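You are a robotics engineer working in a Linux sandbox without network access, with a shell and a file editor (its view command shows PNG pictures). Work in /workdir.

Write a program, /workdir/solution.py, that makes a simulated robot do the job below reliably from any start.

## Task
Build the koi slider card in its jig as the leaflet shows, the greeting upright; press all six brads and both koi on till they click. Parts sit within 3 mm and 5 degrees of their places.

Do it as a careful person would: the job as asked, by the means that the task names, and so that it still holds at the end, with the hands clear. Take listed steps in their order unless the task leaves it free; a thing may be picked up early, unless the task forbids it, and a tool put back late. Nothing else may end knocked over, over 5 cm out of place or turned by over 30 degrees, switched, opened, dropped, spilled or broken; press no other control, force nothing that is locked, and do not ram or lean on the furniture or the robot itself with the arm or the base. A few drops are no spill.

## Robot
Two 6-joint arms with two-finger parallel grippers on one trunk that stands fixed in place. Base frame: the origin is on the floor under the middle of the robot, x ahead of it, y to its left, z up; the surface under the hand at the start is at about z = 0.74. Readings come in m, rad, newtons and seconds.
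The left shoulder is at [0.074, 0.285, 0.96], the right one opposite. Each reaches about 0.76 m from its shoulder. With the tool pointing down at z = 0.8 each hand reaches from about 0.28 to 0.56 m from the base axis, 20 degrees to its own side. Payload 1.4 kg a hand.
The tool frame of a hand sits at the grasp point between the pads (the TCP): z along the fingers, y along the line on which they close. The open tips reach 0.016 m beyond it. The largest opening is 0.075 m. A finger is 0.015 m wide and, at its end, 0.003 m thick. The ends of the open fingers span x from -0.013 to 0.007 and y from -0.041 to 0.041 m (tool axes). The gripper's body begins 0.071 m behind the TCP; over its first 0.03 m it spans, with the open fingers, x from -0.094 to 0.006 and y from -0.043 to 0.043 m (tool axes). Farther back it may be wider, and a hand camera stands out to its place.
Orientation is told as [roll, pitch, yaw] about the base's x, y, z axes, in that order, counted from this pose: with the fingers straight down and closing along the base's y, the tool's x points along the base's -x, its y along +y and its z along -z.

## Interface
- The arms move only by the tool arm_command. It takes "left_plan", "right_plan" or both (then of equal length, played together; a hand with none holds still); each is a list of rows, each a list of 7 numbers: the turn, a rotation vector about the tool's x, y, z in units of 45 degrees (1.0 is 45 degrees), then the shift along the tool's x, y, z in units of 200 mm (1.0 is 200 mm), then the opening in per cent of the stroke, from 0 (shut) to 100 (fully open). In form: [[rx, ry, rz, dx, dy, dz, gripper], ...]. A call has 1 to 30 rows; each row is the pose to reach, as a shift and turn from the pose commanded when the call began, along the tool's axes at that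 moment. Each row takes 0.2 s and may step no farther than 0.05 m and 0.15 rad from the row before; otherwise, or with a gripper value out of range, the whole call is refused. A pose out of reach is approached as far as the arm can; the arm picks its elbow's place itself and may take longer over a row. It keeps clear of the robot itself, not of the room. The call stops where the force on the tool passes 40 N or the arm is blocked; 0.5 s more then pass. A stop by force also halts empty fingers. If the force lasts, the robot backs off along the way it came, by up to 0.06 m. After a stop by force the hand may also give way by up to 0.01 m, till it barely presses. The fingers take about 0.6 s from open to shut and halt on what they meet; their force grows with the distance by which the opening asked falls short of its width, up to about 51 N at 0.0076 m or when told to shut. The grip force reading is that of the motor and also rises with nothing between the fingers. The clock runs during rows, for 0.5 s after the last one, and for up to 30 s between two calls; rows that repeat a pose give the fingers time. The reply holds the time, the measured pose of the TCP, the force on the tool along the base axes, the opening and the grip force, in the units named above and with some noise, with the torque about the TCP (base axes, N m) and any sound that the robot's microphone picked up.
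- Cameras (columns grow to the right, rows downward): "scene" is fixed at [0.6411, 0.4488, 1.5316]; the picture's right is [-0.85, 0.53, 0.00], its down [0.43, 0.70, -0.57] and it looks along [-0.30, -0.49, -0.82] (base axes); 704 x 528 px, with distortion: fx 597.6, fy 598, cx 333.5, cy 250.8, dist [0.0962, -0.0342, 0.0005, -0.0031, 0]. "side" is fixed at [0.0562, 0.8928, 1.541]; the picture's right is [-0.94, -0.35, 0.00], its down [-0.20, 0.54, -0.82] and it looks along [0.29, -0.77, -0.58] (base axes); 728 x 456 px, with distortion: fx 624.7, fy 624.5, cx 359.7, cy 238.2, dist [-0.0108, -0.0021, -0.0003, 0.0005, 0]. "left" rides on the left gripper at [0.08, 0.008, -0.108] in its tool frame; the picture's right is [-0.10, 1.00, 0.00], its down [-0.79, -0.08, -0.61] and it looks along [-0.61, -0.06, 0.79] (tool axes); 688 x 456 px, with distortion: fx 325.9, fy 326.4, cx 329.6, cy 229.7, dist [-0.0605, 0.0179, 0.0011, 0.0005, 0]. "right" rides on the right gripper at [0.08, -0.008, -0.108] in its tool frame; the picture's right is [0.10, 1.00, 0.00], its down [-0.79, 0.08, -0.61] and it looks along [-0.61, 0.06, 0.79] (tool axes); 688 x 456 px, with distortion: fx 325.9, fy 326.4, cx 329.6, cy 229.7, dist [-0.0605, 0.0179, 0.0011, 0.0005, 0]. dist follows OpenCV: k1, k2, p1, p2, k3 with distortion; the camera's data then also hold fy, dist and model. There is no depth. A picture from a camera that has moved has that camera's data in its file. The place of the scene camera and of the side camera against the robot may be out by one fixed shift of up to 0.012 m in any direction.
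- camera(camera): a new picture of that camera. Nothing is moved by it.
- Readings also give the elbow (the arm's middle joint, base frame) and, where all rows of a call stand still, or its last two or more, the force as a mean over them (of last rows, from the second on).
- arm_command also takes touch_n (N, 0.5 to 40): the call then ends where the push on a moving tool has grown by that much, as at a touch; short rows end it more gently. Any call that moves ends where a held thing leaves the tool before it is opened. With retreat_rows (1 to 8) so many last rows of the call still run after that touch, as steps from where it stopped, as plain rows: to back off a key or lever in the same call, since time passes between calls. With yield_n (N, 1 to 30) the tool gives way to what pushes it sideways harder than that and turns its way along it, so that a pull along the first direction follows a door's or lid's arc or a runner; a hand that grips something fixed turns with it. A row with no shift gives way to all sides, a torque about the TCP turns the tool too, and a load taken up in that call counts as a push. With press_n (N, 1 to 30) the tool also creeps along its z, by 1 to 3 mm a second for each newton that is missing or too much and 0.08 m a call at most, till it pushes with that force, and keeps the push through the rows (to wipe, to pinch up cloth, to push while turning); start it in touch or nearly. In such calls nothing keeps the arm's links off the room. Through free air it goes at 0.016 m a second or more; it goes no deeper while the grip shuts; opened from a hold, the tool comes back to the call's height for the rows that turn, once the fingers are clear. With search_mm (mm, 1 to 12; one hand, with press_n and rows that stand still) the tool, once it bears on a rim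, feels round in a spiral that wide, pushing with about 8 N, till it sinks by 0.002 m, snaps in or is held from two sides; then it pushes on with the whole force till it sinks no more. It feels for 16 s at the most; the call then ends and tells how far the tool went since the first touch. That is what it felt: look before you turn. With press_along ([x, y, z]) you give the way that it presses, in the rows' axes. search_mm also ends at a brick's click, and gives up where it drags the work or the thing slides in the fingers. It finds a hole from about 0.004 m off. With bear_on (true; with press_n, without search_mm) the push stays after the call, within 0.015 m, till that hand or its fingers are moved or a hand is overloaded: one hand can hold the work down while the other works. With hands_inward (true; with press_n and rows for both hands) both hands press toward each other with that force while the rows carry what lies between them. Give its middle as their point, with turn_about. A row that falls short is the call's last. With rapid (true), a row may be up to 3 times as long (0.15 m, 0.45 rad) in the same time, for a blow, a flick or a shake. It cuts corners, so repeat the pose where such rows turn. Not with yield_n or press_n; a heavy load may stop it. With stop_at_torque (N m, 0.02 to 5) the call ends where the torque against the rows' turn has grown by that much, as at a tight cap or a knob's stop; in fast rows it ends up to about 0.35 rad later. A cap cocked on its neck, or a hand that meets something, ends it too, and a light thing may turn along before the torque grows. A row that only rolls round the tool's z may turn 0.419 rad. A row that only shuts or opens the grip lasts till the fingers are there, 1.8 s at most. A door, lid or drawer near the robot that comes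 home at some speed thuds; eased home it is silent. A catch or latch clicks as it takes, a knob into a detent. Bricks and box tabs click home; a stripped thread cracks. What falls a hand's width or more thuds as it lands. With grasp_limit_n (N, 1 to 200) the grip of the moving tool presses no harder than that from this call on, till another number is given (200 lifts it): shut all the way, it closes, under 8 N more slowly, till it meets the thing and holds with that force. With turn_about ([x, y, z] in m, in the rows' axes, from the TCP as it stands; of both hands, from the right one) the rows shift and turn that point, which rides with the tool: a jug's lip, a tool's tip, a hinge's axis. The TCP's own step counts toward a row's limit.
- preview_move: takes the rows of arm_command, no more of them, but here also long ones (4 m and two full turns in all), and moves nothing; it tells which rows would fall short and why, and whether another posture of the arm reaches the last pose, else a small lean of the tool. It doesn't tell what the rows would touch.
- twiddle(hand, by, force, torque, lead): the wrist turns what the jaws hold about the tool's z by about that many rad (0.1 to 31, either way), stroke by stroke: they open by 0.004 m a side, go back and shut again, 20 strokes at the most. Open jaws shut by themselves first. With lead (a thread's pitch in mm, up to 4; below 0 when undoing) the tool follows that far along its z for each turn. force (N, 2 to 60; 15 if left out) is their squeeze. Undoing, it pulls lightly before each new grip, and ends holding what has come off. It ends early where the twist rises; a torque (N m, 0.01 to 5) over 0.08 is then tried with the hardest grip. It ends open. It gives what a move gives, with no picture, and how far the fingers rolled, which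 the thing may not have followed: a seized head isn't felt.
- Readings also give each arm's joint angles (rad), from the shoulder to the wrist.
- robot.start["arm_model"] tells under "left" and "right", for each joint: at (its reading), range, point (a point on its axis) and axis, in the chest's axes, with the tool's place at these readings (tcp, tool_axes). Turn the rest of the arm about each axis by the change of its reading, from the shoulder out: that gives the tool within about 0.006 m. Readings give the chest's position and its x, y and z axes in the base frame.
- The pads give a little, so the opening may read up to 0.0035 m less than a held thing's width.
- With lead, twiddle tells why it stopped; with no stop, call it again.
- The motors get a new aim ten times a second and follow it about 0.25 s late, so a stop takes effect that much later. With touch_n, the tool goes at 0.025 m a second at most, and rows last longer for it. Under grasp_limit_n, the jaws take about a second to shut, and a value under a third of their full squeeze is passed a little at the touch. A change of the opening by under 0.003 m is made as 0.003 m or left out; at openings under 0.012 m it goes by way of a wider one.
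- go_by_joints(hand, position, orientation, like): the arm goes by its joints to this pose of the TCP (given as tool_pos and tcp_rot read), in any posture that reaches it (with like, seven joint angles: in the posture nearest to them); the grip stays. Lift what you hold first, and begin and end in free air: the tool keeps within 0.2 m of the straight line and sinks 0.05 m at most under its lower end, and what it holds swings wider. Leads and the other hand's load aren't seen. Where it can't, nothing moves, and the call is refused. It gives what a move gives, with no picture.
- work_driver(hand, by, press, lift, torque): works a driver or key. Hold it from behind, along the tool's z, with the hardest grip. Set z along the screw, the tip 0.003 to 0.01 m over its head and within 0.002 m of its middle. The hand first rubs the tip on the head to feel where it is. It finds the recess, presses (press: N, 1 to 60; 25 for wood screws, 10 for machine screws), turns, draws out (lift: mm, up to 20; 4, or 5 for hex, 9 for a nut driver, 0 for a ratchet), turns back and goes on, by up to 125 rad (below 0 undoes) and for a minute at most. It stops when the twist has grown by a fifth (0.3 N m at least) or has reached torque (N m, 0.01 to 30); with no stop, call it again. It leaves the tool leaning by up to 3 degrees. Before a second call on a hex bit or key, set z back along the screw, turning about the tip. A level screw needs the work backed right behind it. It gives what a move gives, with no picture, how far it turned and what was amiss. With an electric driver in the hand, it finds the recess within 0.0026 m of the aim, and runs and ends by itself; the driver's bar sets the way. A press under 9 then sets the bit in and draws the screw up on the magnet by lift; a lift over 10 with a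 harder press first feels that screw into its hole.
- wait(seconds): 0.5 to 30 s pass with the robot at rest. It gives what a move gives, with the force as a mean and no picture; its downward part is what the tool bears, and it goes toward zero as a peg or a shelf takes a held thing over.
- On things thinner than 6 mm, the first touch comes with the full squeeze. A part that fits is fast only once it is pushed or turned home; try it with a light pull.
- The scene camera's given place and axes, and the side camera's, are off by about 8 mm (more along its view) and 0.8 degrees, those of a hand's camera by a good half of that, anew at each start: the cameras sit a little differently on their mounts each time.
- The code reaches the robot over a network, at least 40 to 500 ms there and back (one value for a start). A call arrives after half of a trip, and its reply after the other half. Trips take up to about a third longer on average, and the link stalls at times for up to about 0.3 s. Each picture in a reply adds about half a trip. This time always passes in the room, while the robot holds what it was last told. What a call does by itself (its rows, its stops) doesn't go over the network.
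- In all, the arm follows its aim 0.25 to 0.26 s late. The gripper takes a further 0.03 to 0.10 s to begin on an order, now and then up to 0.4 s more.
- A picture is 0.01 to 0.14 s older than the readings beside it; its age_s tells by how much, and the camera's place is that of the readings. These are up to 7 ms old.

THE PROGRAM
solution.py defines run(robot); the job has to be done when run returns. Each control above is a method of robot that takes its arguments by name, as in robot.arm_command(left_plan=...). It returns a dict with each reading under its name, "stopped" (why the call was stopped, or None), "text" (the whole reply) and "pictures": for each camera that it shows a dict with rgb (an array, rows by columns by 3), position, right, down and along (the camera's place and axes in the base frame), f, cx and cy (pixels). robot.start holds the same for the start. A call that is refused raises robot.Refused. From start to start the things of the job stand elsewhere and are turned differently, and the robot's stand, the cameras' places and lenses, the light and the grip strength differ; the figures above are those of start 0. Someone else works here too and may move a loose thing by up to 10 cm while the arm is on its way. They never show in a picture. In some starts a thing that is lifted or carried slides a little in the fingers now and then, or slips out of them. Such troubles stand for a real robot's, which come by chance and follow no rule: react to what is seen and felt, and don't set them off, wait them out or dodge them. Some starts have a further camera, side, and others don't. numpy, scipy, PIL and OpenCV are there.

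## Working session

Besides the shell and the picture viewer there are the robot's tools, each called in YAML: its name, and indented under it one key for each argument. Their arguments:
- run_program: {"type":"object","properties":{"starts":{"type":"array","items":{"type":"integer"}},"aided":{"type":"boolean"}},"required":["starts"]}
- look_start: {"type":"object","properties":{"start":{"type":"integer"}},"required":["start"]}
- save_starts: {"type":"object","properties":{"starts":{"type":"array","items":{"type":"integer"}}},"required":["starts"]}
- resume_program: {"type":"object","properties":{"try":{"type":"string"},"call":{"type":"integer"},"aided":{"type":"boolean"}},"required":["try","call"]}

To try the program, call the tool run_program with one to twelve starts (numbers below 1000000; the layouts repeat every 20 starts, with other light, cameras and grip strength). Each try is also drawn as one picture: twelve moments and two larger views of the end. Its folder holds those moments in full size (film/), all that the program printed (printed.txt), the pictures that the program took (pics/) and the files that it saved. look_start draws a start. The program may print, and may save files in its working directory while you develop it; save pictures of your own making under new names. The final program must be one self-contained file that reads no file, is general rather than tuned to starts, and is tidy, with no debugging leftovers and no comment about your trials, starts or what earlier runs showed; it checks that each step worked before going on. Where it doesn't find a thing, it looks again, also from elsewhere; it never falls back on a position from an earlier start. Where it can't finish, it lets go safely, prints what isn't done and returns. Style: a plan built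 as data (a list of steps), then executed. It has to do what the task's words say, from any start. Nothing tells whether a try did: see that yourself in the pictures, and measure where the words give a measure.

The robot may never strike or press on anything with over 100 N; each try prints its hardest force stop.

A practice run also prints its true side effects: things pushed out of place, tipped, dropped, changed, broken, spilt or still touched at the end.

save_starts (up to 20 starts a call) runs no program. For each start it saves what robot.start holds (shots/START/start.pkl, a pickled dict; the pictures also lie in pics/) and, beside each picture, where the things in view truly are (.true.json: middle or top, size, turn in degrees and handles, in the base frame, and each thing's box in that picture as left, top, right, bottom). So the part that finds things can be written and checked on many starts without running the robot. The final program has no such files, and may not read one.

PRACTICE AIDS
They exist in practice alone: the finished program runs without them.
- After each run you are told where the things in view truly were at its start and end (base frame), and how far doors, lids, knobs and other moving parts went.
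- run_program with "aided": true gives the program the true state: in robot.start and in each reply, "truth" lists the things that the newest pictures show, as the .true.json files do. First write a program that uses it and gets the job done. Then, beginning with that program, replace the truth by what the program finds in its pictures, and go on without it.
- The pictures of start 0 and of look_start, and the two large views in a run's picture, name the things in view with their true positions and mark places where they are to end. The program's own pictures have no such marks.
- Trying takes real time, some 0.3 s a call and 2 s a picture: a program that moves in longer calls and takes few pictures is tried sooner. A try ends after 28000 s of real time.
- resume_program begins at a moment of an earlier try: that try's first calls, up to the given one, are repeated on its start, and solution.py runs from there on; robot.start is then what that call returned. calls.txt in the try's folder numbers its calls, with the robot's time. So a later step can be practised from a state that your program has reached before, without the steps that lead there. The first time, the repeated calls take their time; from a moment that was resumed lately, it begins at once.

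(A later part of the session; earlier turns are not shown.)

```bash
cd /workdir; cat src/f_plan.py; cat src/a_geo.py
```

```text
# ---------------------------------------------------------------- choosing a move

CARRY_HEIGHT = 42
GAP_TO_PICK, GAP_TO_LEAVE, GREATEST_DROP = 8, 5, 4
SPINS = np.array([frame(vector=(0, 0, spin)) for spin in np.radians(np.arange(0, 360, 15))])
# Tilts in degrees at which a brad is let go to right it, and the cost of the work that is then left.
RIGHTING = {0: 0, 15: 0.1, 28: 0.4, 90: 4, 100: 4.3, 108: 4.8}
# Points of the pads (x and z) and heights along a brad at which the two may meet, and what they cost.
PINCHES = {(1, 13): 0, (1, 14): 0.2, (4.5, 14): 0.3, (-3, 14): 0.3, (-6, 11): 0.4}
PINCH_HEIGHTS = {4.5: 0, 7: 0.2, 2: 0.3, 9: 0.9}
# Its holes let a long part go onto its pins tipped towards the robot, which lengthens the reach.
SLANT, SLANT_COST = frame(vector=(0, np.radians(-10), 0)), 3
# A long part is shoved with two fingers, so that it does not turn.
SHOVE_LENGTHS, SHOVE_OPENINGS = (70, 35), {False: 0, True: 58}


@dataclass
class Move:
    arm: Arm
    part: Thing
    hold: np.ndarray             # the tool's pose in the part's frame
    seat: np.ndarray             # the part's pose at the end
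    cost: float
    action: str = 'set down'     # to be gripped anew; or 'seat' it for good, or 'shove' it without a grip
    origin: np.ndarray = None    # the part's pose when it was gripped


def tilt_cost(lean, roll):
    return 0.4 * abs(lean) + 1.5 * np.maximum(lean, 0) ** 2 + 2.6 * abs(roll)


def tilts(lean_step, rolls):
    """Pairs of the tool's lean and roll, the most upright first."""
    pairs = itertools.product(np.arange(-40, 51, lean_step), np.union1d(rolls, np.negative(rolls)))
    return sorted(np.radians(list(pairs)), key=lambda pair: tilt_cost(*pair))


def level_holds(name):
    """Yields the holds for a level part and their costs, tilt by tilt of the tool."""
    kind = KINDS[name]
    sides = np.pi / 2 + np.linspace(0, 2 * np.pi, kind.flats, endpoint=False)
    for lean, roll in tilts(10, (0, 6, 10, 14, 18)):
        found = []
        for side, offset, (rank, tip) in itertools.product(sides, kind.offsets, enumerate(kind.tips)):
            pose = tool_pose((0, 0, 0), side, lean, roll)
            ends = put(pose, [[(x, s * kind.width / 2, 16) for x in (-3.7, 5.4)] for s in (-1, 1)])
            corner = ends[:, ends[0, :, 2].argmin()]
            middle = (ends.mean((0, 1)) + corner.mean(0) * abs(lean)) / (1 + abs(lean))
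            pose = moved(pose, (-middle[0], offset - middle[1], tip - corner[:, 2].max()))
            end = put(inv(pose), (0, 87 * np.sign(pose[1, 0]), 3))
            end_unseen = kind.long and 80 - end[0] < 0.1 * (108 + end[2])
            found.append((pose, abs(offset) / 100 + rank + end_unseen))
        yield tilt_cost(lean, roll), *map(np.array, zip(*found))


def turning_holds():
    """Holds on a brad's middle, across its axis, from all round the closing line."""
    holds = np.array([tool_pose(BRAD_MIDDLE, np.pi / 2, lean) @ frame((-1, 0, -12.5))
                      for lean in np.radians(np.arange(0, 360, 5))])
    return [(0, holds, np.zeros(len(holds)))]


def pinching_holds():
    """Yields holds with one point of the pads on the origin, tilt by tilt of the tool."""
    for lean, roll in tilts(5, (0, 5, 10, 15, 20)):
        holds = [tool_pose((0, 0, 0), 0, lean, roll) @ frame((-x, 0, -z)) for x, z in PINCHES]
        yield tilt_cost(lean, roll), np.array(holds), np.array(list(PINCHES.values()))


def alike(name, poses):
    """These poses and, of a slider or a brad, all turns of them about its axis."""
    poses = np.reshape(poses, (-1, 1, 4, 4))
    return (poses @ SPINS if name in ('slider', 'brad') else poses).reshape(-1, 4, 4)


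def aloft(tools, points, height=CARRY_HEIGHT):
    """The tool poses lifted till these points, in the tool's frame, are all that high."""
    tools = np.array(tools)
    tools[..., 2, 3] = height - (tools[..., 2, :3] @ points.T).min(-1)
    return tools


def posture_costs(arm, tools, usable):
    """What it costs the arm to take each of these tool poses and the pose above it."""
    costs = np.full(len(tools), np.inf)
    usable = usable & arm.may_reach(tools)
    if usable.any():
        tools = np.vstack([tools[usable], arm.off_ledge(aloft(tools[usable], OPEN_HAND))])
        angles, reached = arm.postures(tools)
        cramped = np.clip((10 - arm.leeway(tools)) / 25, 0, None)
        slack = np.minimum(angles - arm.limits[:, 0], arm.limits[:, 1] - angles).min(1)
        stretch = 2 * np.clip((Arm.EASY_BEND - angles[:, 2]) / 0.25, 0, None) ** 2
        cost = np.clip(0.25 - slack, 0, 1) + stretch + cramped + 0.05 * np.abs(angles[:, 5])
        for failed in arm.failures:
            cost += 0.6 * (norm(gap(tools, failed) * (1, 1, 1, 50, 50, 50), axis=1) < 15)
        cost[~reached] = np.inf
        costs[usable] = cost.reshape(2, -1).max(0)
    return costs


def hand_cost(tools):
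    return tilt_cost(np.arctan2(-tools[:, 2, 0], -tools[:, 2, 2]), np.arcsin(tools[:, 2, 1].clip(-1, 1))) / 2


def may_hold(arm, tools):
    return arm.may_reach(tools) & (abs(tools[:, 2, 1]) < 0.35)


def release_costs(arm, tools, relief, width, greatest_drop):
    """What it costs to let go at these tool poses, or as far above them as the fingers need."""
    points = np.vstack([hand_points(width + more) for more in (0, GAP_TO_LEAVE)])
    drop, possible = np.full(len(tools), np.inf), may_hold(arm, tools)
    drop[possible] = np.clip(0.5 - relief.room(tools[possible], points), 0, None)
    tools, usable = tools.copy(), drop <= greatest_drop
    tools[usable, 2, 3] += drop[usable]
    return posture_costs(arm, tools, usable) + drop / 10 + hand_cost(tools)


def grip_costs(arm, part, tools, reliefs):
    """What it costs to grip at these tool poses; it costs more where it is tight, askew or out of sight."""
    points = np.vstack([hand_points(KINDS[part.kind].width + more) for more in (0, GAP_TO_PICK)])
    skew = abs(np.sin(2 * np.arccos((tools[:, :3, 1] @ part.pose[:3, 2]).clip(-1, 1)))) / 2
    usable, (close, wide) = may_hold(arm, tools) & (skew < 0.35), reliefs
    usable[usable] = close.room(tools[usable], points) > 0.4
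    costs = posture_costs(arm, tools, usable)
    usable = costs < np.inf
    costs[usable] += 1.0 * (wide.room(tools[usable], points) < 0.4) + 1.5 * (wide.room(tools[usable], SIGHT) < 0)
    return 0.6 * costs + hand_cost(tools) + 2 * skew * (tilt(part.pose) > 0.2)


def choose_move(scene, starts, seats, holds, greatest_drop, seat_costs=0.0, least=np.inf):
    """The cheapest way for one arm to take a part from one of its poses in starts to one of the seats."""
    width, best = KINDS[next(iter(starts)).kind].width, None
    around = {part: (Relief(scene.others(part), 1), Relief(scene.others(part) + [scene.arms[0].ledge()], 4))
              for part in starts}
    at_seat = Relief([thing for thing in scene.things if thing not in starts or len(starts) > 1], 1)
    for floor, ways, way_costs in holds:
        if floor > least:
            break
        for arm in scene.arms:
            if not may_hold(arm, (seats[:, None] @ ways).reshape(-1, 4, 4)).any():
                continue
            grips = [(part, grip) for part, poses in starts.items() for grip in poses[:, None] @ ways]
            picking = np.hstack([grip_costs(arm, part, (poses[:, None] @ ways).reshape(-1, 4, 4), around[part])
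                                 for part, poses in starts.items()]).reshape(len(grips), -1)
            picking += way_costs + 0.1 * (arm is not scene.working)
            worthy = np.flatnonzero(picking.min(0) < least)
            if not len(worthy):
                continue
            releases = seats[:, None] @ ways[worthy]
            placing = release_costs(arm, releases.reshape(-1, 4, 4), at_seat, width, greatest_drop)
            placing = (placing.reshape(len(seats), -1).T + seat_costs).T
            costs = picking[:, worthy] + placing.min(0)
            i, j = np.unravel_index(costs.argmin(), costs.shape)
            if costs[i, j] < least:
                (part, grip), least = grips[i], costs[i, j]
                hold = inv(part.pose) @ grip[worthy[j]]
                best = Move(arm, part, hold, releases[placing[:, j].argmin(), j] @ inv(hold), least)
    return best


def carry(scene, parts, seats, greatest_drop, seat_costs=0.0, least=np.inf):
    name = parts[0].kind
    return choose_move(scene, {part: alike(name, part.pose) for part in parts}, alike(name, seats),
                       level_holds(name), greatest_drop, seat_costs, least)


def free_places(scene, part):
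    """Level poses at which the part can be set down: in the racks, or where the arms reach the board best."""
    kind, others = KINDS[part.kind], scene.others(part)
    corners = np.vstack([corners for corners, _ in part.solids])
    footprint = (np.linspace(0, 1, 25)[:, None, None] * corners).reshape(-1, 3)
    relief = Relief(others, 12 if kind.long else 22)
    places = [frame((x, y, 0)) for x in range(-175, 71, 35) for y in range(-315, 316, 35)]
    places = [place for place in places if relief.at(put(place, footprint)).max() <= 0]
    chosen = []
    for side in (-1, 1):
        handy = put(scene.arms[0].base, (390, 130 * side, TABLE_HEIGHT))
        places.sort(key=lambda place: norm(place[:3, 3] - handy))
        chosen, places = chosen + places[:2], places[2:]
    relief = Relief(others, 12)
    for ((near, far), y), inward in itertools.product(RACKS, (20, 0)) if kind.long else ():
        racked = [frame((x, y - inward * np.sign(y), RAIL_TOP)) for x in np.arange(near + kind.width / 2, far - 30, 10)]
        chosen += [place for place in racked if relief.at(put(place, footprint)).max() <= RAIL_TOP + 0.5][:4:3]
    return chosen


def righting_move(scene, brad):
    """Stands a tipped brad up, or lays it ready for that; if no grip allows either, moves it as it lies."""
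    places = free_places(scene, brad)
    ends = [(frame(place[:3, 3], (0, 0, np.radians(yaw))) @ frame(vector=(np.radians(slant * sign), 0, 0)), cost)
            for place in places[::2] for sign in (-1, 1) for slant, cost in RIGHTING.items()
            for yaw in (range(0, 360, 30) if slant < 45 else (90, 270))]
    seats, costs = map(np.array, zip(*ends))
    seats[:, 2, 3] = -(seats[:, 2, :3] @ brad.solids[0][0].T).min(1)
    move = choose_move(scene, {brad: alike('brad', brad.pose)}, seats, turning_holds(), GREATEST_DROP, costs)
    return move or shift(scene, [brad], places)


def shift(scene, parts, places):
    """Takes one of the parts, as it lies, to one of the places. A brad is pinched wherever the pads get at it."""
    if parts[0].kind != 'brad':
        return carry(scene, parts, places, GREATEST_DROP)
    best = None
    for brad, (height, cost) in itertools.product(parts, PINCH_HEIGHTS.items()):
        point = put(brad.pose, (0, 0, height))
        seats = [raised(place, point[2] - brad.corners()[:, 2].min()) for place in places]
        best = choose_move(scene, {brad: alike('brad', frame(point))}, alike('brad', seats), pinching_holds(),
                           GREATEST_DROP, cost, best.cost if best else np.inf) or best
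    return best


def shoving_holds(long):
    """Tool poses with a point of the fingers' camera side on or just over the origin, and that side facing along -x."""
    holds = []
    for lean, roll, depth in itertools.product(range(0, 50, 5), (0,) if long else range(-55, 56, 5), (6, 9, 12)):
        pose = tool_pose((0, 0, 0), 0, *np.radians((lean, roll))) @ frame((-7, 0, depth - 16))
        holds += [frame((0, 0, lift), (0, 0, -np.arctan2(-pose[1, 0], -pose[0, 0]))) @ pose for lift in (0, 1, 2)]
    return np.array(holds)


def shove(scene, part):
    """The push along whatever bears it that brings a part, which no hand can grip, nearest to a shoulder."""
    long, corners, best = KINDS[part.kind].long, part.corners(), None
    middle, (bottom, top) = corners.mean(0), np.sort(corners[:, 2])[[0, -1]]
    footprint = middle + (np.linspace(0, 0.8, 25)[:, None, None] * (corners - middle)).reshape(-1, 3)
    ground, around = Relief(scene.others(part)), Relief(scene.others(part), 1)
    holds, points = shoving_holds(long), hand_points(SHOVE_OPENINGS[long])
    lanes = (frame(vector=(0, 0, gap(np.eye(4), part.pose)[5])) @ SPINS[::12]) if long else SPINS
    for arm, lane, length in itertools.product(scene.arms, lanes, SHOVE_LENGTHS):
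        way = -lane[:3, 0]
        slides = np.outer(np.arange(0, length + 1, 7), way)
        gain = norm(middle - arm.shoulder) - norm(middle + slides[-1] - arm.shoulder)
        if gain < 10 or abs(ground.at(footprint + slides[:, None]).max(1) - bottom).max() > 2.5:
            continue
        behind = middle + way * (((corners - middle) @ way).min() - 3)
        tools = moved(lane, (*behind[:2], min(top, bottom + 8))) @ holds
        usable = arm.may_reach(tools)
        for slide in slides:
            usable[usable] = around.room(frame(slide) @ tools[usable], points) > 0.5
        costs = posture_costs(arm, tools, usable) + hand_cost(tools) + tools[:, 2] @ (0, 0, 16, 1) / 5 - gain / 10
        if costs.min() < (best.cost if best else np.inf):
            hold = inv(part.pose) @ tools[costs.argmin()]
            best = Move(arm, part, hold, moved(part.pose, slides[-1]), costs.min(), 'shove')
    return best


def relay(scene, parts, stops, onward, stages):
    """The first move of a way that leads over so many stops at most; onward gives the best move on from some stops."""
    stops, goals = list(stops), []
    while stops and (last := onward(stops)):
        stops.remove(last.part)
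        goals.append(last.part.pose)
        if first := shift(scene, parts, goals[-1:]):
            return first
    if goals and stages > 1:
        return relay(scene, parts, stops, lambda stops: shift(scene, stops, goals), stages - 1)
    return None


def level_move(scene, parts, seat):
    """The move that takes a level part to the seat or, where that is awkward or can't be made, to a stop on the way."""
    name, kind, places = parts[0].kind, KINDS[parts[0].kind], free_places(scene, parts[0])
    seats, costs = ([seat, seat @ SLANT], (0, SLANT_COST)) if kind.long else ([seat], 0)
    direct = carry(scene, parts, seats, kind.drop, costs)
    if direct:
        direct.action = 'seat'
        if direct.cost < 1.5:
            return direct
    elif not shift(scene, parts, places):
        return None
    least, stages = (direct.cost - 0.9, 1) if direct else (np.inf, 2)
    stops = [Thing(name, SHAPES[name], place) for place in places]
    return relay(scene, parts, stops, lambda stops: carry(scene, stops, seats, kind.drop, costs, least), stages) or direct


def next_move(scene, parts, seat):
    """The move that brings one of the parts nearest to sitting at the seat, or None."""
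    level = [part for part in parts if part.kind != 'brad' or tilt(part.pose) < 0.2]
    moves = itertools.chain([level_move(scene, level, seat)] if level else [],
                            (righting_move(scene, part) for part in parts if part not in level),
                            (shove(scene, part) for part in parts))
    return next(filter(None, moves), None)
"""Builds the koi slider card in its jig.

Lengths are in mm. The board's frame has its origin on the board under the middle of the card,
x away from the robot, y to its left and z up. Poses are 4 x 4 matrices.
"""
import itertools
from contextlib import suppress
from dataclasses import dataclass, field

import cv2
import numpy as np
from scipy.spatial.transform import Rotation


# ---------------------------------------------------------------- frames

def turn(vector):
    vector = np.asarray(vector, float)
    return Rotation.from_rotvec(vector.reshape(-1, 3)).as_matrix().reshape(vector.shape + (3,))


def frame(place=(0, 0, 0), vector=(0, 0, 0)):
    pose = np.eye(4)
    pose[:3, :3], pose[:3, 3] = turn(vector), place
    return pose


def put(pose, points):
    return np.asarray(points, float) @ pose[:3, :3].T + pose[:3, 3]


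def gap(a, b):
    """The shift and turn, along the outer axes, that take the poses a to the poses b."""
    between = b[..., :3, :3] @ np.swapaxes(a[..., :3, :3], -1, -2)
    vector = Rotation.from_matrix(between.reshape(-1, 3, 3)).as_rotvec()
    return np.concatenate([b[..., :3, 3] - a[..., :3, 3], vector.reshape(between.shape[:-1])], -1)


def moved(pose, step):
    """The pose shifted by step[:3] and, if given, turned about its own origin by step[3:]."""
    new = pose.copy()
    new[:3, 3] += step[:3]
    if len(step) == 6:
        new[:3, :3] = turn(step[3:]) @ pose[:3, :3]
    return new


def raised(pose, height):
    return moved(pose, (0, 0, height))


def tilt(pose):
    return np.arccos(np.clip(pose[2, 2], -1, 1))


def spread(*sigmas):
    return np.diag(np.square(np.hstack(sigmas)))


inv, norm = np.linalg.inv, np.linalg.norm
```

```bash
cd /workdir; cat src/b_shapes.py; cat tmp/dev.py tmp/x_job.py; cat tmp/tr.sh tmp/brief.sh tmp/lg.sh; ls runs | tail -20
```

```text
# ---------------------------------------------------------------- shapes
# A shape is a list of convex solids, each a pair of its corners and its colour.

# The table and what shows through a hole may have any colour.
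COLOURS = dict(any=(130, 137, 133), wood=(190, 165, 110), white=(226, 231, 214),
               blue=(68, 110, 179), teal=(59, 177, 175), mint=(150, 215, 172),
               amber=(248, 194, 120), black=(46, 49, 47), green=(76, 148, 65),
               orange=(222, 112, 45), peach=(225, 190, 135), shade=(125, 115, 90),
               brass=(150, 110, 31), gold=(150, 110, 30), finger=(52, 53, 49))
TABLE_HEIGHT = 740
BOARD_X, BOARD_Y, BOARD_THICK = (-210, 100), (-360, 360), 9
CARD_TOP, RAIL_TOP, PIN_TOP = 3, 10, 19
LEAFLET_FOOT, LEAFLET_SLOPE = 132, 0.45
ROWS = dict(far=44, middle=0, near=-44)
LANES = dict(far=22, near=-22)
PIN_Y = dict(left=74, right=-74)
WORD_GAPS = (33, 4, -18.3)       # along the banner's y, in "GO WITH THE FLOW"
RACKS = (((-41, 89), -245), ((-195, 90), 245))


def prism(outline, low, high):
    return np.array([(x, y, z) for z in (low, high) for x, y in outline], float)


def block(xs, ys, low, high):
    return prism(list(itertools.product(xs, ys)), low, high)


def ring(radius, x=0, y=0):
    angle = np.arange(24) * np.pi / 12
    return np.c_[x + radius * np.cos(angle), y + radius * np.sin(angle)]


def lathe(profile, x=0, y=0):
    return np.vstack([np.c_[ring(radius, x, y), np.full(24, z)] for radius, z in profile])


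def punched(solids, top):
    return solids + [(lathe([(2.4, top + 0.01)], 0, y), 'any') for y in PIN_Y.values()]


def band(colour, near, far):
    ends = [(block((-21, 21), (24.5 * s, 89 * s), 0, 3), colour) for s in (-1, 1)]
    return punched(ends + [(block((near, far), (-25, 25), 0, 3), colour)], 3)


def banner():
    halves = [[(0, -83.5), (10 * s, -87), (10 * s, 87), (0, 83.5)] for s in (-1, 1)]
    return punched([(prism(half, 0, 3), 'white') for half in halves], 3)


def koi():
    """Its origin is under the middle of its socket; its head points along -y."""
    body = np.array([(0.8, -22.2), (3.8, -20), (5.6, -17), (6.7, -13), (6.9, -8), (6.3, -3), (5.1, 3), (3.5, 9),
                     (1.2, 18.2), (-1.9, 18.2), (-3.8, 14), (-5.1, 9), (-6, 3), (-5.9, -3), (-5.4, -8),
                     (-4.5, -13), (-3.2, -17), (-1.7, -20)])
    solids = [(prism(body, 9, 9.01), 'orange'), (prism(body * 1.03, 6, 9), 'peach'),
              (lathe([(7.5, 0), (7.5, 5.9)]), 'shade'),
              (prism(ring(1) * (3.1, 3.7) + (1.3, -7.5), 9, 9.02), 'white'),
              (prism(ring(1) * (2.5, 3.2) + (-1.1, 4.5), 9, 9.02), 'white')]
    for s in (-1, 1):
        tail = [(0, 16), (2.8 * s, 16.3), (7 * s, 22), (8.9 * s, 28.7), (0, 25.3)]
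        fin = [(6 * s, -2), (11.8 * s, -0.8), (10.7 * s, -8), (6 * s, -10.5)]
        solids += [(prism(tail, 6, 8.9), 'peach'), (prism(fin, 6, 8.9), 'peach')]
    return solids


def card():
    top = CARD_TOP
    solids = [(block((-69, 69), (-92, 92), 0, top), 'white')]
    for x, colour in zip(ROWS.values(), ('mint', 'teal', 'blue')):
        solids.append((block((x - 12, x + 12), (-88, 88), top, top + 0.01), colour))
    for x in LANES.values():
        solids.append((prism(np.vstack([ring(8, x, 23), ring(8, x, -23)]), top, top + 0.01), 'amber'))
    return solids


def jig():
    """The board with all that is fixed on it."""
    solids = [(block(BOARD_X, BOARD_Y, -BOARD_THICK, 0), 'wood')] + card()
    for s, t in itertools.product((-1, 1), repeat=2):
        solids += [(block((50 * s, 79 * s), (92.5 * t, 101 * t), 0, 7), 'wood'),
                   (block((69.5 * s, 79 * s), (71 * t, 101 * t), 0, 7), 'wood'),
                   (block((14 * s, 30 * s), (34.5 * t, 41 * t), CARD_TOP, 6.9), 'white')]
    for (xs, y), side in itertools.product(RACKS, (-45, 45)):
        solids.append((block(xs, (y + side - 4, y + side + 4), 0, RAIL_TOP), 'wood'))
    for x, y in itertools.product((-90, -160), (-190, -290)):
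        solids.append((lathe([(11, 0), (11, 8)], x, y), 'wood'))
    for x, y in itertools.product(ROWS.values(), PIN_Y.values()):
        for low, high in ((CARD_TOP, 6.9), (6.9, 9.9), (9.9, 12.9)):
            solids.append((lathe([(2, low), (2, high)], x, y), 'brass'))
        solids.append((lathe([(2, 12.9), (2, 16), (0.6, PIN_TOP)], x, y), 'brass'))
    return solids


SHAPES = {
    'strip': punched([(block((-8, 8), (-85, 85), 0, 4), 'black')], 4),
    'mint band': band('mint', -15.3, 21),
    'teal band': band('teal', -15.3, 15.3),
    'blue band': band('blue', -21, 15.3),
    'banner': banner(),
    'lily pad': [(lathe([(16.8, 0), (16.8, 3)]), 'green'), (lathe([(2.5, 3.01)]), 'any')],
    'slider': [(lathe([(13, 0), (13, 3)]), 'white'), (lathe([(5, 3), (5, 6.9)]), 'white'),
               (lathe([(5, 6.9), (5, 13)]), 'white')],
    'brad': [(lathe([(7, 0), (7, 7.8), (6, 9.8), (3.5, 11.1), (1, 11.5)]), 'gold')],
    'koi': koi(),
}

STROKE = 75
# Cuts through a finger in the tool's frame: z; x of the camera's side and of the flank;
# y of the outer face and of the flank's inner edge, both counted from the pad.
FINGER = np.array([(16, 5.4, -3.7, 2, 0), (15.06, 7.06, -5.43, 2.52, 0), (0.9, 6.77, -17.72, 5.24, 0),
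                   (-11.45, 6.96, -28.85, 7.31, 0.77), (-28.8, 7.25, -42.4, 14.21, 1.4),
                   (-49, 7.22, -66, 22.74, 2), (-66, 9, -93, 28, 2.5)])
BODY = [(block((-94, 8), (-45, 45), -100, -66), 'finger')]
CAMERA_CASE = ((63, -95), (80, -95), (97, -95), (104, -104), (111, -113), (77, -140))     # x and z of its outline
# Points on the camera's line of sight to the fingertips.
SIGHT = np.linspace((80, 0, -108), (24, 0, -24), 20)
# The plate on which both arms stand, in the robot's frame; it overhangs the table.
LEDGE_FRONT, LEDGE_Z = 165, (785, 860)
LEDGE = [(block((0, LEDGE_FRONT), (-440, 440), *LEDGE_Z), 'finger')]


def fingers(opening):
    cuts = [[(near, 0, z), (near, outer, z), (flank, max(outer, inner), z), (flank, inner, z)]
            for z, near, flank, outer, inner in FINGER]
    return [((np.array(a + b) + (0, opening / 2, 0)) * (1, s, 1), 'finger')
            for a, b in zip(cuts, cuts[1:]) for s in (-1, 1)]


def hand_points(opening):
    """Points all over the fingers, the gripper's body and its camera, in the tool's frame."""
    levels = np.r_[16, 15, 13:-12:-3, -16:-67:-10]
    near, flank, outer = (np.interp(-levels, -FINGER[:, 0], FINGER[:, i]) for i in (1, 2, 3))
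    points = [(x, s * (opening / 2 + y), z) for z, a, b, thick in zip(levels, near, flank, outer)
              for x in np.linspace(a, b, 6) for y in (0, thick) for s in (-1, 1)]
    points += itertools.product(np.linspace(-114, 10, 6), (-45, 0, 45), (-68, -100))
    points += [(x, y, z) for x, z in CAMERA_CASE for y in range(-30, 31, 10)]
    return np.array(points, float)


OPEN_HAND = hand_points(STROKE)


@dataclass(eq=False)
class Thing:
    kind: str
    solids: list
    pose: np.ndarray
    seen: int = 0                                    # how many edge points its last measure rested on
    outlines: list = field(default_factory=list)     # of a brad, since it was last moved

    def corners(self):
        return put(self.pose, np.vstack([corners for corners, _ in self.solids]))


class Relief:
    """How high things stand over each mm of the table, widened by a margin."""
    CORNER = np.array([-450, -600])

    def __init__(self, things, margin=0):
        self.cells = np.full((1200, 800), -BOARD_THICK, np.float32)
        solids = [put(thing.pose, corners) for thing in things for corners, _ in thing.solids]
        for corners in sorted(solids, key=lambda corners: corners[:, 2].max()):
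            flat = ((corners[:, :2] - self.CORNER) * 16).astype(np.int32)
            cv2.fillConvexPoly(self.cells, cv2.convexHull(flat), corners[:, 2].max(), shift=4)
        self.cells = cv2.dilate(self.cells, cv2.getStructuringElement(cv2.MORPH_ELLIPSE, (2 * margin + 1,) * 2))

    def at(self, points):
        index = np.clip(np.rint(points[..., :2] - self.CORNER).astype(int), 0, (799, 1199))
        return self.cells[index[..., 1], index[..., 0]]

    def room(self, poses, points):
        """How far these points clear everything at each pose, the leaning leaflet included."""
        points = np.einsum('nij,kj->nki', poses[:, :3, :3], points) + poses[:, None, :3, 3]
        leaflet = (points[..., 0] - LEAFLET_FOOT) / LEAFLET_SLOPE - BOARD_THICK
        return (points[..., 2] - np.maximum(self.at(points), leaflet)).min(1)

import pickle, time, os, builtins
np.set_printoptions(precision=2,suppress=True,linewidth=170)
LOG=[]; T0=time.time()
def log(*a):
    LOG.append('%3d '%REC.n+' '.join(str(x) for x in a))
class Recorder:
    def __init__(s,robot):
        s.r=robot; s.start=robot.start; s.Refused=robot.Refused; s.calls=[]; s.n=0; s.truth=robot.start.get('truth')
    def __getattr__(s,name):
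        def f(**kw):
            s.n+=1; rep=getattr(s.r,name)(**kw)
            lite=dict(rep)
            if 'pictures' in rep: lite['pictures']={k:{a:b for a,b in v.items() if a!='rgb'} for k,v in rep['pictures'].items()}
            if rep.get('truth'): s.truth=rep['truth']
            s.calls.append((name,kw,lite))
            extra=[l for l in rep['text'].split('\n') if not l.startswith(('left_','right_','time','chest','left joints','right joints','head pan'))]
            if name!='camera' and extra: log('   >>',' | '.join(extra)[:300])
            return rep
        return f
def fs(v): return '['+' '.join('%g'%(x+0) for x in np.round(v,1))+']'
def f6(d): return fs(np.asarray(d)*([1,1,1,1e3,1e3,1e3] if len(d)==6 else 1))
def p6(T): return fs(np.r_[T[:3,3],np.degrees(Rotation.from_matrix(T[:3,:3]).as_euler('xyz'))])
_learn=Arm.learn
def learn(self,fit):
    before=self.modelled(self.angles[None],self.faults)[0][0]; b2=self.tool; _learn(self,fit)
    log('cam',self.side,'seen',fit.seen,'sup %.2f'%fit.support,'model err',f6(gap(before,self.tool)),'local err',f6(gap(b2,self.tool)[:3]))
Arm.learn=learn
_run=globals().get('run')
def dev(robot,body):
    global REC
    REC=Recorder(robot)
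    try: body(REC)
    except Exception:
        import traceback; log(traceback.format_exc()); print('EXC',traceback.format_exc()[-300:])
    finally:
        log('cpu %.0f real %.0f'%(time.process_time(),time.time()-T0))
        if not type(robot).__name__=='Replay':
            pickle.dump(({k:v for k,v in robot.start.items()},REC.calls),open('rec.pkl','wb')); open('log.txt','w').write('\n'.join(LOG)+'\n')
OFF=None
def tru(part):
    if not REC.truth: return ''
    global OFF
    if OFF is None:
        c=[t for t in REC.start['truth'] if 'banner' in t['name']] or None
        if c is None: return ''
        OFF=np.array(c[0]['centre'])*1000-(-160,245,11.5)
    key={'strip':'strip','mint band':'mint','teal band':'teal','blue band':'blue'}.get(part.kind,part.kind)
    c=part.corners(); loc=put(inv(part.pose),c); mid=put(part.pose,(loc.min(0)+loc.max(0))/2)
    ts=[t for t in REC.truth if key in t['name']]
    if not ts: return ''
    t=min(ts,key=lambda t:norm(np.array(t['centre'])*1000-OFF-mid)); d=np.array(t['centre'])*1000-OFF-mid
    return '' if norm(d)>30 else 'TRUE-est %s %s'%(f6(d),'y%.0f t%.0f'%(t.get('yaw',0),t.get('tilt',0)))
def wrap(cls,name,after,before=None):
    f=getattr(cls,name)
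    def g(self,*a,**k):
        b=before(self,*a,**k) if before else None
        r=f(self,*a,**k); after(self,r,b,*a,**k); return r
    setattr(cls,name,g)
DEPTH=[0]
def _b(self,*a,**k): DEPTH[0]+=1
def _a(self,r,b,view): DEPTH[0]-=1; log('  update missing',self.missing())
wrap(Scene,'update',_a,_b)
def _a(self,r,b,part,step): DEPTH[0]-=1; log('  located',r,part.kind,p6(part.pose),tru(part))
wrap(Job,'locate',_a,_b)
def _a(self,r,b,view,part,doubt,reaches):
    if not DEPTH[0]: log('  fit',part.kind,'seen',r.seen,'sup %.2f'%r.support,p6(part.pose),'moved',f6(gap(b,part.pose)),tru(part))
wrap(Scene,'fit_part',_a,lambda s,v,p,d,r:p.pose)
wrap(Arm,'lower',lambda s,r,b,g,*a,**k:log('  lower left %.1f'%r,'calls',REC.n-b,'miss',f6(gap(s.tool,g)),'lag %.1f'%gap(s.command,s.reading)[2],'Fz',s.push),lambda *a,**k:REC.n)
wrap(Arm,'press',lambda s,r,b,p,f:log('  press',f,'F',s.reply[s.side+'_force'],'tool',p6(s.tool@DOWN),'w %.1f'%s.width))
wrap(Arm,'grip',lambda s,r,b,o,**k:log('  grip',o,'width %.1f'%s.width,'force',s.reply[s.side+'_grasp_force']))
_cm=next_move
def next_move(scene,parts,seats,*a,**k):
    t=time.process_time(); m=_cm(scene,parts,seats,*a,**k)
    if m is None: log('=== no move',parts[0].kind)
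    else: log('===',m.part.kind,m.arm.side,'at',p6(m.part.pose),m.action.upper(),'cost %.2f'%m.cost,'grip',p6(m.part.pose@m.hold@DOWN),'seat',p6(m.seat),'release',p6(m.seat@m.hold@DOWN),'%.1fs'%(time.process_time()-t))
    return m
_init=Job.__init__
def _i(self,robot):
    global S
    S=self; _init(self,robot)
Job.__init__=_i
def _a(s,r,b,*a):
    for t in s.loose if not a else []: log('   known',t.kind,p6(t.pose),t.seen,tru(t))
wrap(Scene,'survey',_a)
STATES={}
class _P(pickle.Pickler):
    def persistent_id(s,o):
        if isinstance(o,Recorder): return 'robot'
        if isinstance(o,type) and o.__name__ in('Job','Arm','Thing','Move'): return o.__name__
    def reducer_override(s,o):
        if type(o).__name__ in('Job','Arm','Thing','Move'): return (copyreg._reconstructor,(type(o),object,None),o.__dict__)
        return NotImplemented
class _U(pickle.Unpickler):
    def persistent_load(s,p): return REC if p=='robot' else globals()[p]
import io,copyreg,zlib,base64
def _b(self,step):
    keep=[a.reply for a in self.arms]
    for a in self.arms: a.reply={k:v for k,v in a.reply.items() if k not in('pictures','truth')}
    b=io.BytesIO(); _P(b).dump((self,OFF)); STATES[PLAN.index(step)]=(REC.n,b.getvalue()); log('##### step',PLAN.index(step),step.kind,step.where)
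    for a,r in zip(self.arms,keep): a.reply=r
    if type(REC.r).__name__!='Replay': pickle.dump(STATES,open('states.pkl','wb'))
wrap(Job,'do',lambda *a:None,_b)
def resumed(robot):
    global S,OFF
    S,OFF=_U(io.BytesIO(zlib.decompress(base64.b64decode(BLOB)))).load()
    for t in S.things[1:]: t.solids=SHAPES[t.kind]
    pass
    for step in PLAN[FIRST:LAST]:
        if not S.do(step): print('not done',step); break
_print=print
def print(*a): log('PRINT',*a)
_run=run
def run(robot): dev(robot,resumed if 'BLOB' in globals() else _run)

wrap(Arm,'sweep',lambda s,r,b,g:log('  sweep miss',f6(gap(s.tool,g)),'F',s.reply[s.side+'_force']))
#!/bin/bash
# tr.sh RUN : troubles of all starts of a run
for d in /workdir/runs/$1_start*; do echo "-- $(basename $d) $(grep -c 'not done' $d/log.txt) left; $(tail -1 $d/log.txt)"; grep -E "PRINT|Traceback|Error|no move" $d/log.txt | grep -v "not done" | sed 's/PRINT //; s/the commanded pose.*//; s/(stopped in row//; s/ was stopped//' | uniq -c -f1 | cut -c1-${2:-130} | head -${3:-14}; done
#!/bin/bash
# brief.sh DIR : steps, moves, troubles
grep -E "#####|===|PRINT|Traceback|Error|>> .*(stop|reach|thud|left the)|cpu" /workdir/runs/$1/log.txt | grep -v ">> stops so far: [0-9]*$" | cut -c1-${2:-200}
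#!/bin/bash
# lg.sh DIR from to [all]
awk -v a=$2 -v b=$3 '$1>=a && $1<=b' /workdir/runs/$1/log.txt | { [ -n "$4" ] && cat || grep -v "stops so far: [0-9]*\(, the hardest at [0-9]* N\)\?$\| cam \|update missing\|grip 75\|PRINT"; } | sed 's/  */ /g; s/the commanded pose.*//; s/ moved / mv /; s/TRUE-est/T/' | cut -c1-150
039_start140
039_start141
039_start144
039_start147
039_start148
039_start150
039_start153
039_start155
039_start156
039_start159
040_start3
041_start163
041_start166
041_start183
041_start186
042_start183
043_start203
043_start206
043_start223
043_start226
```

```bash
cd /workdir; cat src/c_view.py
```

```text
# ---------------------------------------------------------------- pictures

def colour_gap(a, b):
    """How far apart two colours are, squared; brightness counts for less than hue."""
    d = np.log(a + 12) - np.log(b + 12)
    mean = d.mean(-1)
    return ((d - mean[..., None]) ** 2).sum(-1) / 0.16 ** 2 + (mean / 0.5) ** 2


def warmth(colours):
    """Gold mirrors its surroundings and lies in its own shadow: only this ratio sets it off."""
    return np.log((colours[..., 0] + 4) / (colours[..., 2] + 4))


def stencil(solids, names, yaw, grain, half):
    """A turned shape from above: each cell holds the number of its colour among the names."""
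    cells = np.zeros((2 * half + 1,) * 2, np.uint8)
    for corners, colour in sorted(solids, key=lambda solid: solid[0][:, 2].max()):
        if colour in names:
            flat = (put(frame(vector=(0, 0, yaw)), corners)[:, :2] / grain + half) * 16
            cv2.fillConvexPoly(cells, cv2.convexHull(flat.astype(np.int32)), names.index(colour) + 1, shift=4)
    return cells


@dataclass
class Fit:
    pose: np.ndarray
    information: np.ndarray
    seen: int
    support: float


class View:
    """A picture, freed of distortion, with its camera's pose in the board's frame."""
    MARGIN, NEAR = 20, 15
    INDEPENDENT = 50             # neighbouring edge points err alike: no more than so many count

    def __init__(self, picture):
        self.focal = np.array([picture['f'], picture.get('fy', picture['f'])])
        self.centre = np.array([picture['cx'], picture['cy']]) + self.MARGIN
        lens = np.diag([*self.focal, 1.0])
        ideal = lens.copy()
        lens[:2, 2], ideal[:2, 2] = self.centre - self.MARGIN, self.centre
        rows, columns = picture['rgb'].shape[:2]
        u, v = cv2.initUndistortRectifyMap(
            lens, np.array(picture.get('dist', [0] * 5), float), None, ideal,
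            (columns + 2 * self.MARGIN, rows + 2 * self.MARGIN), cv2.CV_32FC1)
        smooth = cv2.GaussianBlur(picture['rgb'].astype(np.float32), (0, 0), 0.7)
        self.image = cv2.remap(smooth, u, v, cv2.INTER_CUBIC, borderMode=cv2.BORDER_REPLICATE).clip(0)
        self.hidden = (u < 1) | (v < 1) | (u > columns - 2) | (v > rows - 2)
        self.pose = frame(np.array(picture['position']) * 1000, Rotation.from_matrix(
            np.array([picture['right'], picture['down'], picture['along']]).T).as_rotvec())

    def pixels(self, local):
        return local[..., :2] / np.maximum(local[..., 2:], 1) * self.focal + self.centre

    def project(self, points):
        return self.pixels(put(inv(self.pose), points))

    def sample(self, layer, pixels, mode=cv2.INTER_NEAREST):
        pixels = pixels.astype(np.float32)
        return cv2.remap(layer, pixels[..., 0], pixels[..., 1], mode, borderMode=cv2.BORDER_REPLICATE)

    def outline(self, local):
        """The corners on the outline of a convex solid, all in the camera's frame."""
        front = local[:, 2] > self.NEAR
        if not front.any():
            return local[:0]
        if not front.all():
            a, b = local[front][:, None], local[~front][None]
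            cut = a + (b - a) * (a[..., 2:] - self.NEAR) / (a[..., 2:] - b[..., 2:])
            local = np.vstack([local[front], cut.reshape(-1, 3)])
        return local[cv2.convexHull(self.pixels(local).astype(np.float32), returnPoints=False)[:, 0]]

    def draw(self, things):
        """The number of the solid that each pixel should show, and these solids, lowest first."""
        solids = [(put(thing.pose, corners), colour, thing)
                  for thing in things for corners, colour in thing.solids]
        solids.sort(key=lambda solid: solid[0][:, 2].max())
        numbers, drawn, to_camera = np.zeros(self.hidden.shape, np.uint8), [], inv(self.pose)
        for corners, colour, thing in solids:
            outline = self.outline(put(to_camera, corners))
            if len(outline) > 2:
                drawn.append((outline, colour, thing))
                cv2.fillConvexPoly(numbers, (self.pixels(outline) * 16).astype(np.int32), len(drawn), shift=4)
        colours = np.array([COLOURS['any']] + [COLOURS[solid[1]] for solid in drawn], np.float32)
        return numbers, drawn, colours

    def hide(self, thing):
        self.hidden |= cv2.dilate(self.draw([thing])[0], np.ones((5, 5))) > 0

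    def balance(self, things):
        """Scales the colours so that the board has its known colour."""
        numbers, _, colours = self.draw(things)
        wood = (colours == COLOURS['wood']).all(1)[numbers] & ~self.hidden
        if wood.sum() > 3000:
            self.image *= np.float32(COLOURS['wood']) / np.median(self.image[wood], 0)

    def edges(self, things, wanted):
        """Points on the visible outlines of the wanted things, their normals and the colours within and without."""
        numbers, drawn, colours = self.draw(things)
        points, normals, own = [np.zeros((0, 3))], [np.zeros((0, 2))], []
        for number, (a, _, thing) in enumerate(drawn, 1):
            if thing in wanted:
                b = np.roll(a, -1, 0)
                length = norm(b - a, axis=1)
                counts = length / np.clip(length / 8, 1 if len(wanted) == 1 else 2, 5)
                ends = np.cumsum(counts)
                at = np.arange(0.5, ends[-1])
                k = np.searchsorted(ends, at)
                points.append(b[k] - (b - a)[k] * ((ends[k] - at) / counts[k])[:, None])
                along = (self.pixels(b) - self.pixels(a))[k]
                normals.append(along[:, ::-1] * (1, -1) / norm(along, axis=1)[:, None])
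                own += [number] * len(k)
        points, normals, own = np.vstack(points), np.vstack(normals), np.array(own, int)
        if not len(own):
            return points, normals, points, points
        probes = self.pixels(points)[:, None] + normals[:, None] * np.array([-3, -1.5, 2, 3.5])[:, None]
        there = self.sample(numbers, probes)
        inner, outer = colours[own], colours[there[:, 2]]
        plain = there[:, 2] == there[:, 3]
        keep = ((there[:, 0] == own) & (there[:, 1] == own) & (there[:, 2:].max(1) < own)
                & (plain | (len(wanted) == 1)) & (colour_gap(inner, outer) > 1.5) & (norm(points, axis=1) < 520)
                & ~self.sample(self.hidden.view(np.uint8), probes).any(1))
        outer[~plain] = COLOURS['any']
        return put(self.pose, points[keep]), normals[keep], inner[keep], outer[keep]

    def seek(self, pixels, normals, inner, outer, reach):
        """How far along its normal each edge lies in the picture; nan where there is none."""
        along = np.arange(-reach - 3, reach + 3.01, 0.5)
        profile = self.sample(self.image, pixels[:, None] + normals[:, None] * along[:, None],
                              cv2.INTER_CUBIC).clip(0)
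        unit = inner / norm(inner, axis=1)[:, None]
        hue = outer - unit * (outer * unit).sum(1)[:, None]
        by_hue = (norm(hue, axis=1) > 25) & (np.minimum(inner.sum(1), outer.sum(1)) > 200)
        shadowed = profile[:, abs(along - 1) < 3].sum(2).min(1) < 0.55 * np.minimum(inner.sum(1), outer.sum(1))
        hue -= 0.2 * unit * (norm(hue, axis=1) * shadowed)[:, None]
        way = np.where(by_hue[:, None], hue, outer - inner)
        change, along = (profile[:, 2:] - profile[:, :-2])[:, 4:-4], along[5:-5]
        known = [(side != COLOURS['any']).any(1)[:, None] for side in (inner, outer)]
        slope = np.where(known[0] & known[1], np.einsum('ijk,ik->ij', change, way / (norm(way, axis=1)[:, None] + 1e-6)),
                         norm(change, axis=2))
        unlike = (colour_gap(profile[:, :-10], inner[:, None]) * known[0]
                  + colour_gap(profile[:, 10:], outer[:, None]) * known[1])
        gold = (inner == COLOURS['gold']).all(1)
        warm = warmth(profile[gold]).clip(None, 1.45)
        slope[gold] = 60 * (warm[:, :-2] - warm[:, 2:])[:, 4:-4]
        unlike[gold] = 40 * ((1.1 - warm[:, :-10]).clip(0) ** 2 + (warm[:, 10:] - 0.9).clip(0) ** 2)
        score = slope * np.exp(-0.15 * unlike - 0.5 * (along / reach) ** 2)
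        peak = (slope[:, 1:-1] >= slope[:, :-2]) & (slope[:, 1:-1] > slope[:, 2:])
        k, i = (score[:, 1:-1] * peak).argmax(1) + 1, np.arange(len(pixels))
        before, at, after = slope[i, k - 1], slope[i, k], slope[i, k + 1]
        offset = along[k] + 0.25 * (before - after) / np.minimum(before - 2 * at + after, -1e-6)
        return np.where(peak[i, k - 1] & (score[i, k] > 2), offset, np.nan)

    def fit(self, things, wanted, mover, doubt, reaches, prior=None):
        """Moves the mover (a thing or this view) till the wanted things' edges match the picture."""
        prior = mover.pose if prior is None else prior
        weight, sign = inv(doubt), -1 if mover is self else 1
        fit = Fit(mover.pose, np.zeros((6, 6)), 0, 0.0)
        for reach in reaches:
            points, normals, inner, outer = self.edges(things, wanted)
            if len(points) < 6:
                return Fit(mover.pose, np.zeros((6, 6)), len(points), 0.0)
            pixels = self.project(points)
            offset = self.seek(pixels, normals, inner, outer, reach)
            found = ~np.isnan(offset)
            normals, goal = normals[found], (pixels + normals * offset[:, None])[found]
            own = put(inv(mover.pose), points[found])
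            for scale in np.geomspace(reach / 2, max(reach / 6, 0.5), 5):
                where = points[found] if mover is self else put(mover.pose, own)
                local = put(inv(self.pose), where)
                error = ((self.pixels(local) - goal) * normals).sum(1)
                flat = normals * self.focal / local[:, 2:]
                slope = np.c_[flat, -(flat * local[:, :2]).sum(1) / local[:, 2]] @ self.pose[:3, :3].T
                slope = sign * np.c_[slope, np.cross(where - mover.pose[:3, 3], slope)]
                trust = 1 / (1 + (error / scale) ** 2) / (2 * scale) ** 2 / (1 + len(error) / self.INDEPENDENT)
                # Blur may swell or shrink an outline as a whole; that tells nothing of the pose.
                weighted = (slope - trust @ slope / (trust.sum() + 3)).T * trust
                information = weighted @ slope
                step = np.linalg.solve(information + weight, weight @ gap(mover.pose, prior) - weighted @ error)
                mover.pose = moved(mover.pose, step)
            matched = np.abs(error) < 1.2 * np.maximum(1, 120 / local[:, 2])
            fit = Fit(mover.pose, information, len(points), matched.sum() / len(points))
        return fit

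    def shows_brad(self, pose):
        core = put(pose, lathe([(4, 3), (4, 8)]))
        return (warmth(self.sample(self.image, self.project(core)[None])) > 1).mean() > 0.3

    def brads(self, known):
        """Yields each patch of gold that is the size of a brad and none of the known things: its place and outline."""
        gold = cv2.morphologyEx(np.uint8(warmth(self.image) > 1), cv2.MORPH_OPEN, np.ones((3, 3)))
        numbers, drawn, _ = self.draw(known)
        explained = np.array([False] + [thing.kind in ('brad', 'koi') for _, _, thing in drawn])[numbers]
        rim = cv2.morphologyEx(np.uint8(numbers > 0), cv2.MORPH_GRADIENT, np.ones((7, 7)))
        _, _, sizes, middles = cv2.connectedComponentsWithStats(gold)
        for middle in middles[1:][sizes[1:, 4] > 40]:
            ray = self.pose[:3, :3] @ (*(middle - self.centre) / self.focal, 1)
            depth = -self.pose[2, 3] / ray[2]
            if 50 < depth < 400 and not explained[int(middle[1]), int(middle[0])]:
                outline = self.tangents(middle, depth / self.focal[0], rim)
                if outline:
                    yield self.pose[:3, 3] + depth * ray, outline

    def tangents(self, middle, grain, rim):
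        """Planes that touch the patch of gold round this pixel: their normals, offsets and weights; or None.

        Those on the board's rim count for little, as it may cut the patch off.
        """
        grid = np.arange(-14, 14.1, 0.2)
        pixels = middle + np.stack(np.meshgrid(grid, grid), -1) / grain
        colours = self.sample(self.image, pixels, cv2.INTER_CUBIC).clip(0)
        gold = warmth(colours) > 1
        labels = cv2.connectedComponents(np.uint8(gold))[1]
        blob = gold & (labels == np.bincount(labels[45:-45, 45:-45].ravel(), gold[45:-45, 45:-45].ravel()).argmax())
        unclear = self.sample(self.hidden.view(np.uint8), pixels) > 0
        unclear[[0, -1]] = unclear[:, [0, -1]] = True
        if not 80 < blob.sum() * 0.2 ** 2 < 380 or unclear[cv2.dilate(np.uint8(blob), np.ones((7, 7))) > 0].any():
            return None
        red, green, _ = np.median(colours[blob], 0)
        if red > 1.65 * green:
            return None
        ways = ring(1)
        touches = pixels[blob][(pixels[blob] @ ways.T).argmax(0)]
        normals = np.c_[ways, -((touches - self.centre) / self.focal * ways).sum(1)] @ self.pose[:3, :3].T
        normals /= norm(normals, axis=1)[:, None]
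        own = 0.7 * grain + 3.0 * self.sample(rim, touches[None])[0]
        doubt = np.diag(own ** 2) + 0.5 ** 2 * normals @ normals.T + grain ** 2
        return normals, normals @ self.pose[:3, 3], inv(np.linalg.cholesky(doubt))

    def reading_way(self, pose):
        """Above 0 if the gaps between the banner's words lie as this pose has it, below 0 if the other way round."""
        ys = np.arange(-60, 60.1, 0.5)
        pixels = self.project(put(pose, np.stack(np.broadcast_arrays(np.linspace(-3, 3, 13), ys[:, None], 3), -1)))
        if self.sample(self.hidden.view(np.uint8), pixels).any():
            return 0.0
        light = np.log(self.sample(self.image, pixels, cv2.INTER_LINEAR).mean((1, 2)) + 1)
        spaces = np.convolve(light, np.ones(7) / 7, 'same') - np.convolve(light, np.ones(25) / 25, 'same')
        places = np.multiply.outer((1, -1), WORD_GAPS)[:, None] + np.arange(-4, 4.1, 0.5)[:, None]
        forward, backward = np.interp(places, ys, spaces).mean(2).max(1)
        return forward - backward

    def plan_view(self, area, height, grain):
        """A grid on a level plane: its x and y, its pixels, their colours and which are in sight."""
        xs, ys = (np.arange(low, high, grain) for low, high in area)
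        pixels = self.project(np.stack(np.broadcast_arrays(xs, ys[:, None], height), -1))
        return (xs, ys, pixels, self.sample(self.image, pixels, cv2.INTER_LINEAR),
                self.sample(self.hidden.view(np.uint8), pixels) == 0)

    def find_card(self, area, yaws):
        """How well and where the bare card matches best, whatever the light."""
        def hues(colours):
            logs = np.log(np.float32(colours) + 12)
            return logs - 0.7 * logs.mean(-1, keepdims=True)
        xs, ys, _, seen, visible = self.plan_view(area, CARD_TOP, 3)
        seen[~visible] = np.median(seen[visible], 0) if visible.any() else 0
        names, half, hits = ['white', 'mint', 'teal', 'blue', 'amber'], 42, []
        palette = hues([COLOURS[name] for name in ['wood'] + names])
        for yaw in yaws:
            score = cv2.matchTemplate(hues(seen), palette[stencil(card(), names, yaw, 3, half)], cv2.TM_CCOEFF_NORMED)
            _, best, _, (i, j) = cv2.minMaxLoc(score * visible[half:-half, half:-half])
            hits.append((best, frame((xs[i + half], ys[j + half], 0), (0, 0, yaw))))
        return max(hits, key=lambda hit: hit[0])

    def spot(self, solids, known, height, area, yaws, grain):
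        """Poses at which a level shape explains the picture better than the known things, best first."""
        corners = np.vstack([corners for corners, _ in solids])
        xs, ys, pixels, seen, visible = self.plan_view(area, height + corners[:, 2].mean(), grain)
        numbers, _, colours = self.draw(known)
        expected = colours[self.sample(numbers, pixels)]
        unexplained = np.minimum(colour_gap(seen, expected), 8)
        names = list(dict.fromkeys(colour for _, colour in solids if colour not in ('any', 'shade', 'peach')))
        evidence = []
        for colour in np.float32([COLOURS[name] for name in names]):
            gain = unexplained - np.minimum(colour_gap(seen, colour), 8)
            evidence.append(np.clip(gain / np.clip(colour_gap(expected, colour), 1.5, 5), -1, 1) * visible)
        half, scores = int((norm(corners[:, :2], axis=1).max() + 8) / grain), []
        for yaw in yaws:
            shape = stencil(solids, names, yaw, grain, half)
            inner, outer = (cv2.dilate(shape, np.ones((2 * int(mm / grain) + 1,) * 2)) > 0 for mm in (3, 7))
            around = np.float32(outer & ~inner)
            score = -cv2.filter2D(evidence[0].clip(0), -1, around / around.sum())
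            for number, layer in enumerate(evidence, 1):
                score += cv2.filter2D(layer, -1, np.float32(shape == number) / np.count_nonzero(shape))
            scores.append(score)
        best, which = np.max(scores, 0), np.argmax(scores, 0)
        peaks = np.argwhere((best == cv2.dilate(best, np.ones((int(14 / grain),) * 2))) & (best > 0.25))
        return [frame((xs[i], ys[j], height), (0, 0, yaws[which[j, i]]))
                for j, i in sorted(peaks, key=lambda peak: -best[tuple(peak)])[:10]]
```

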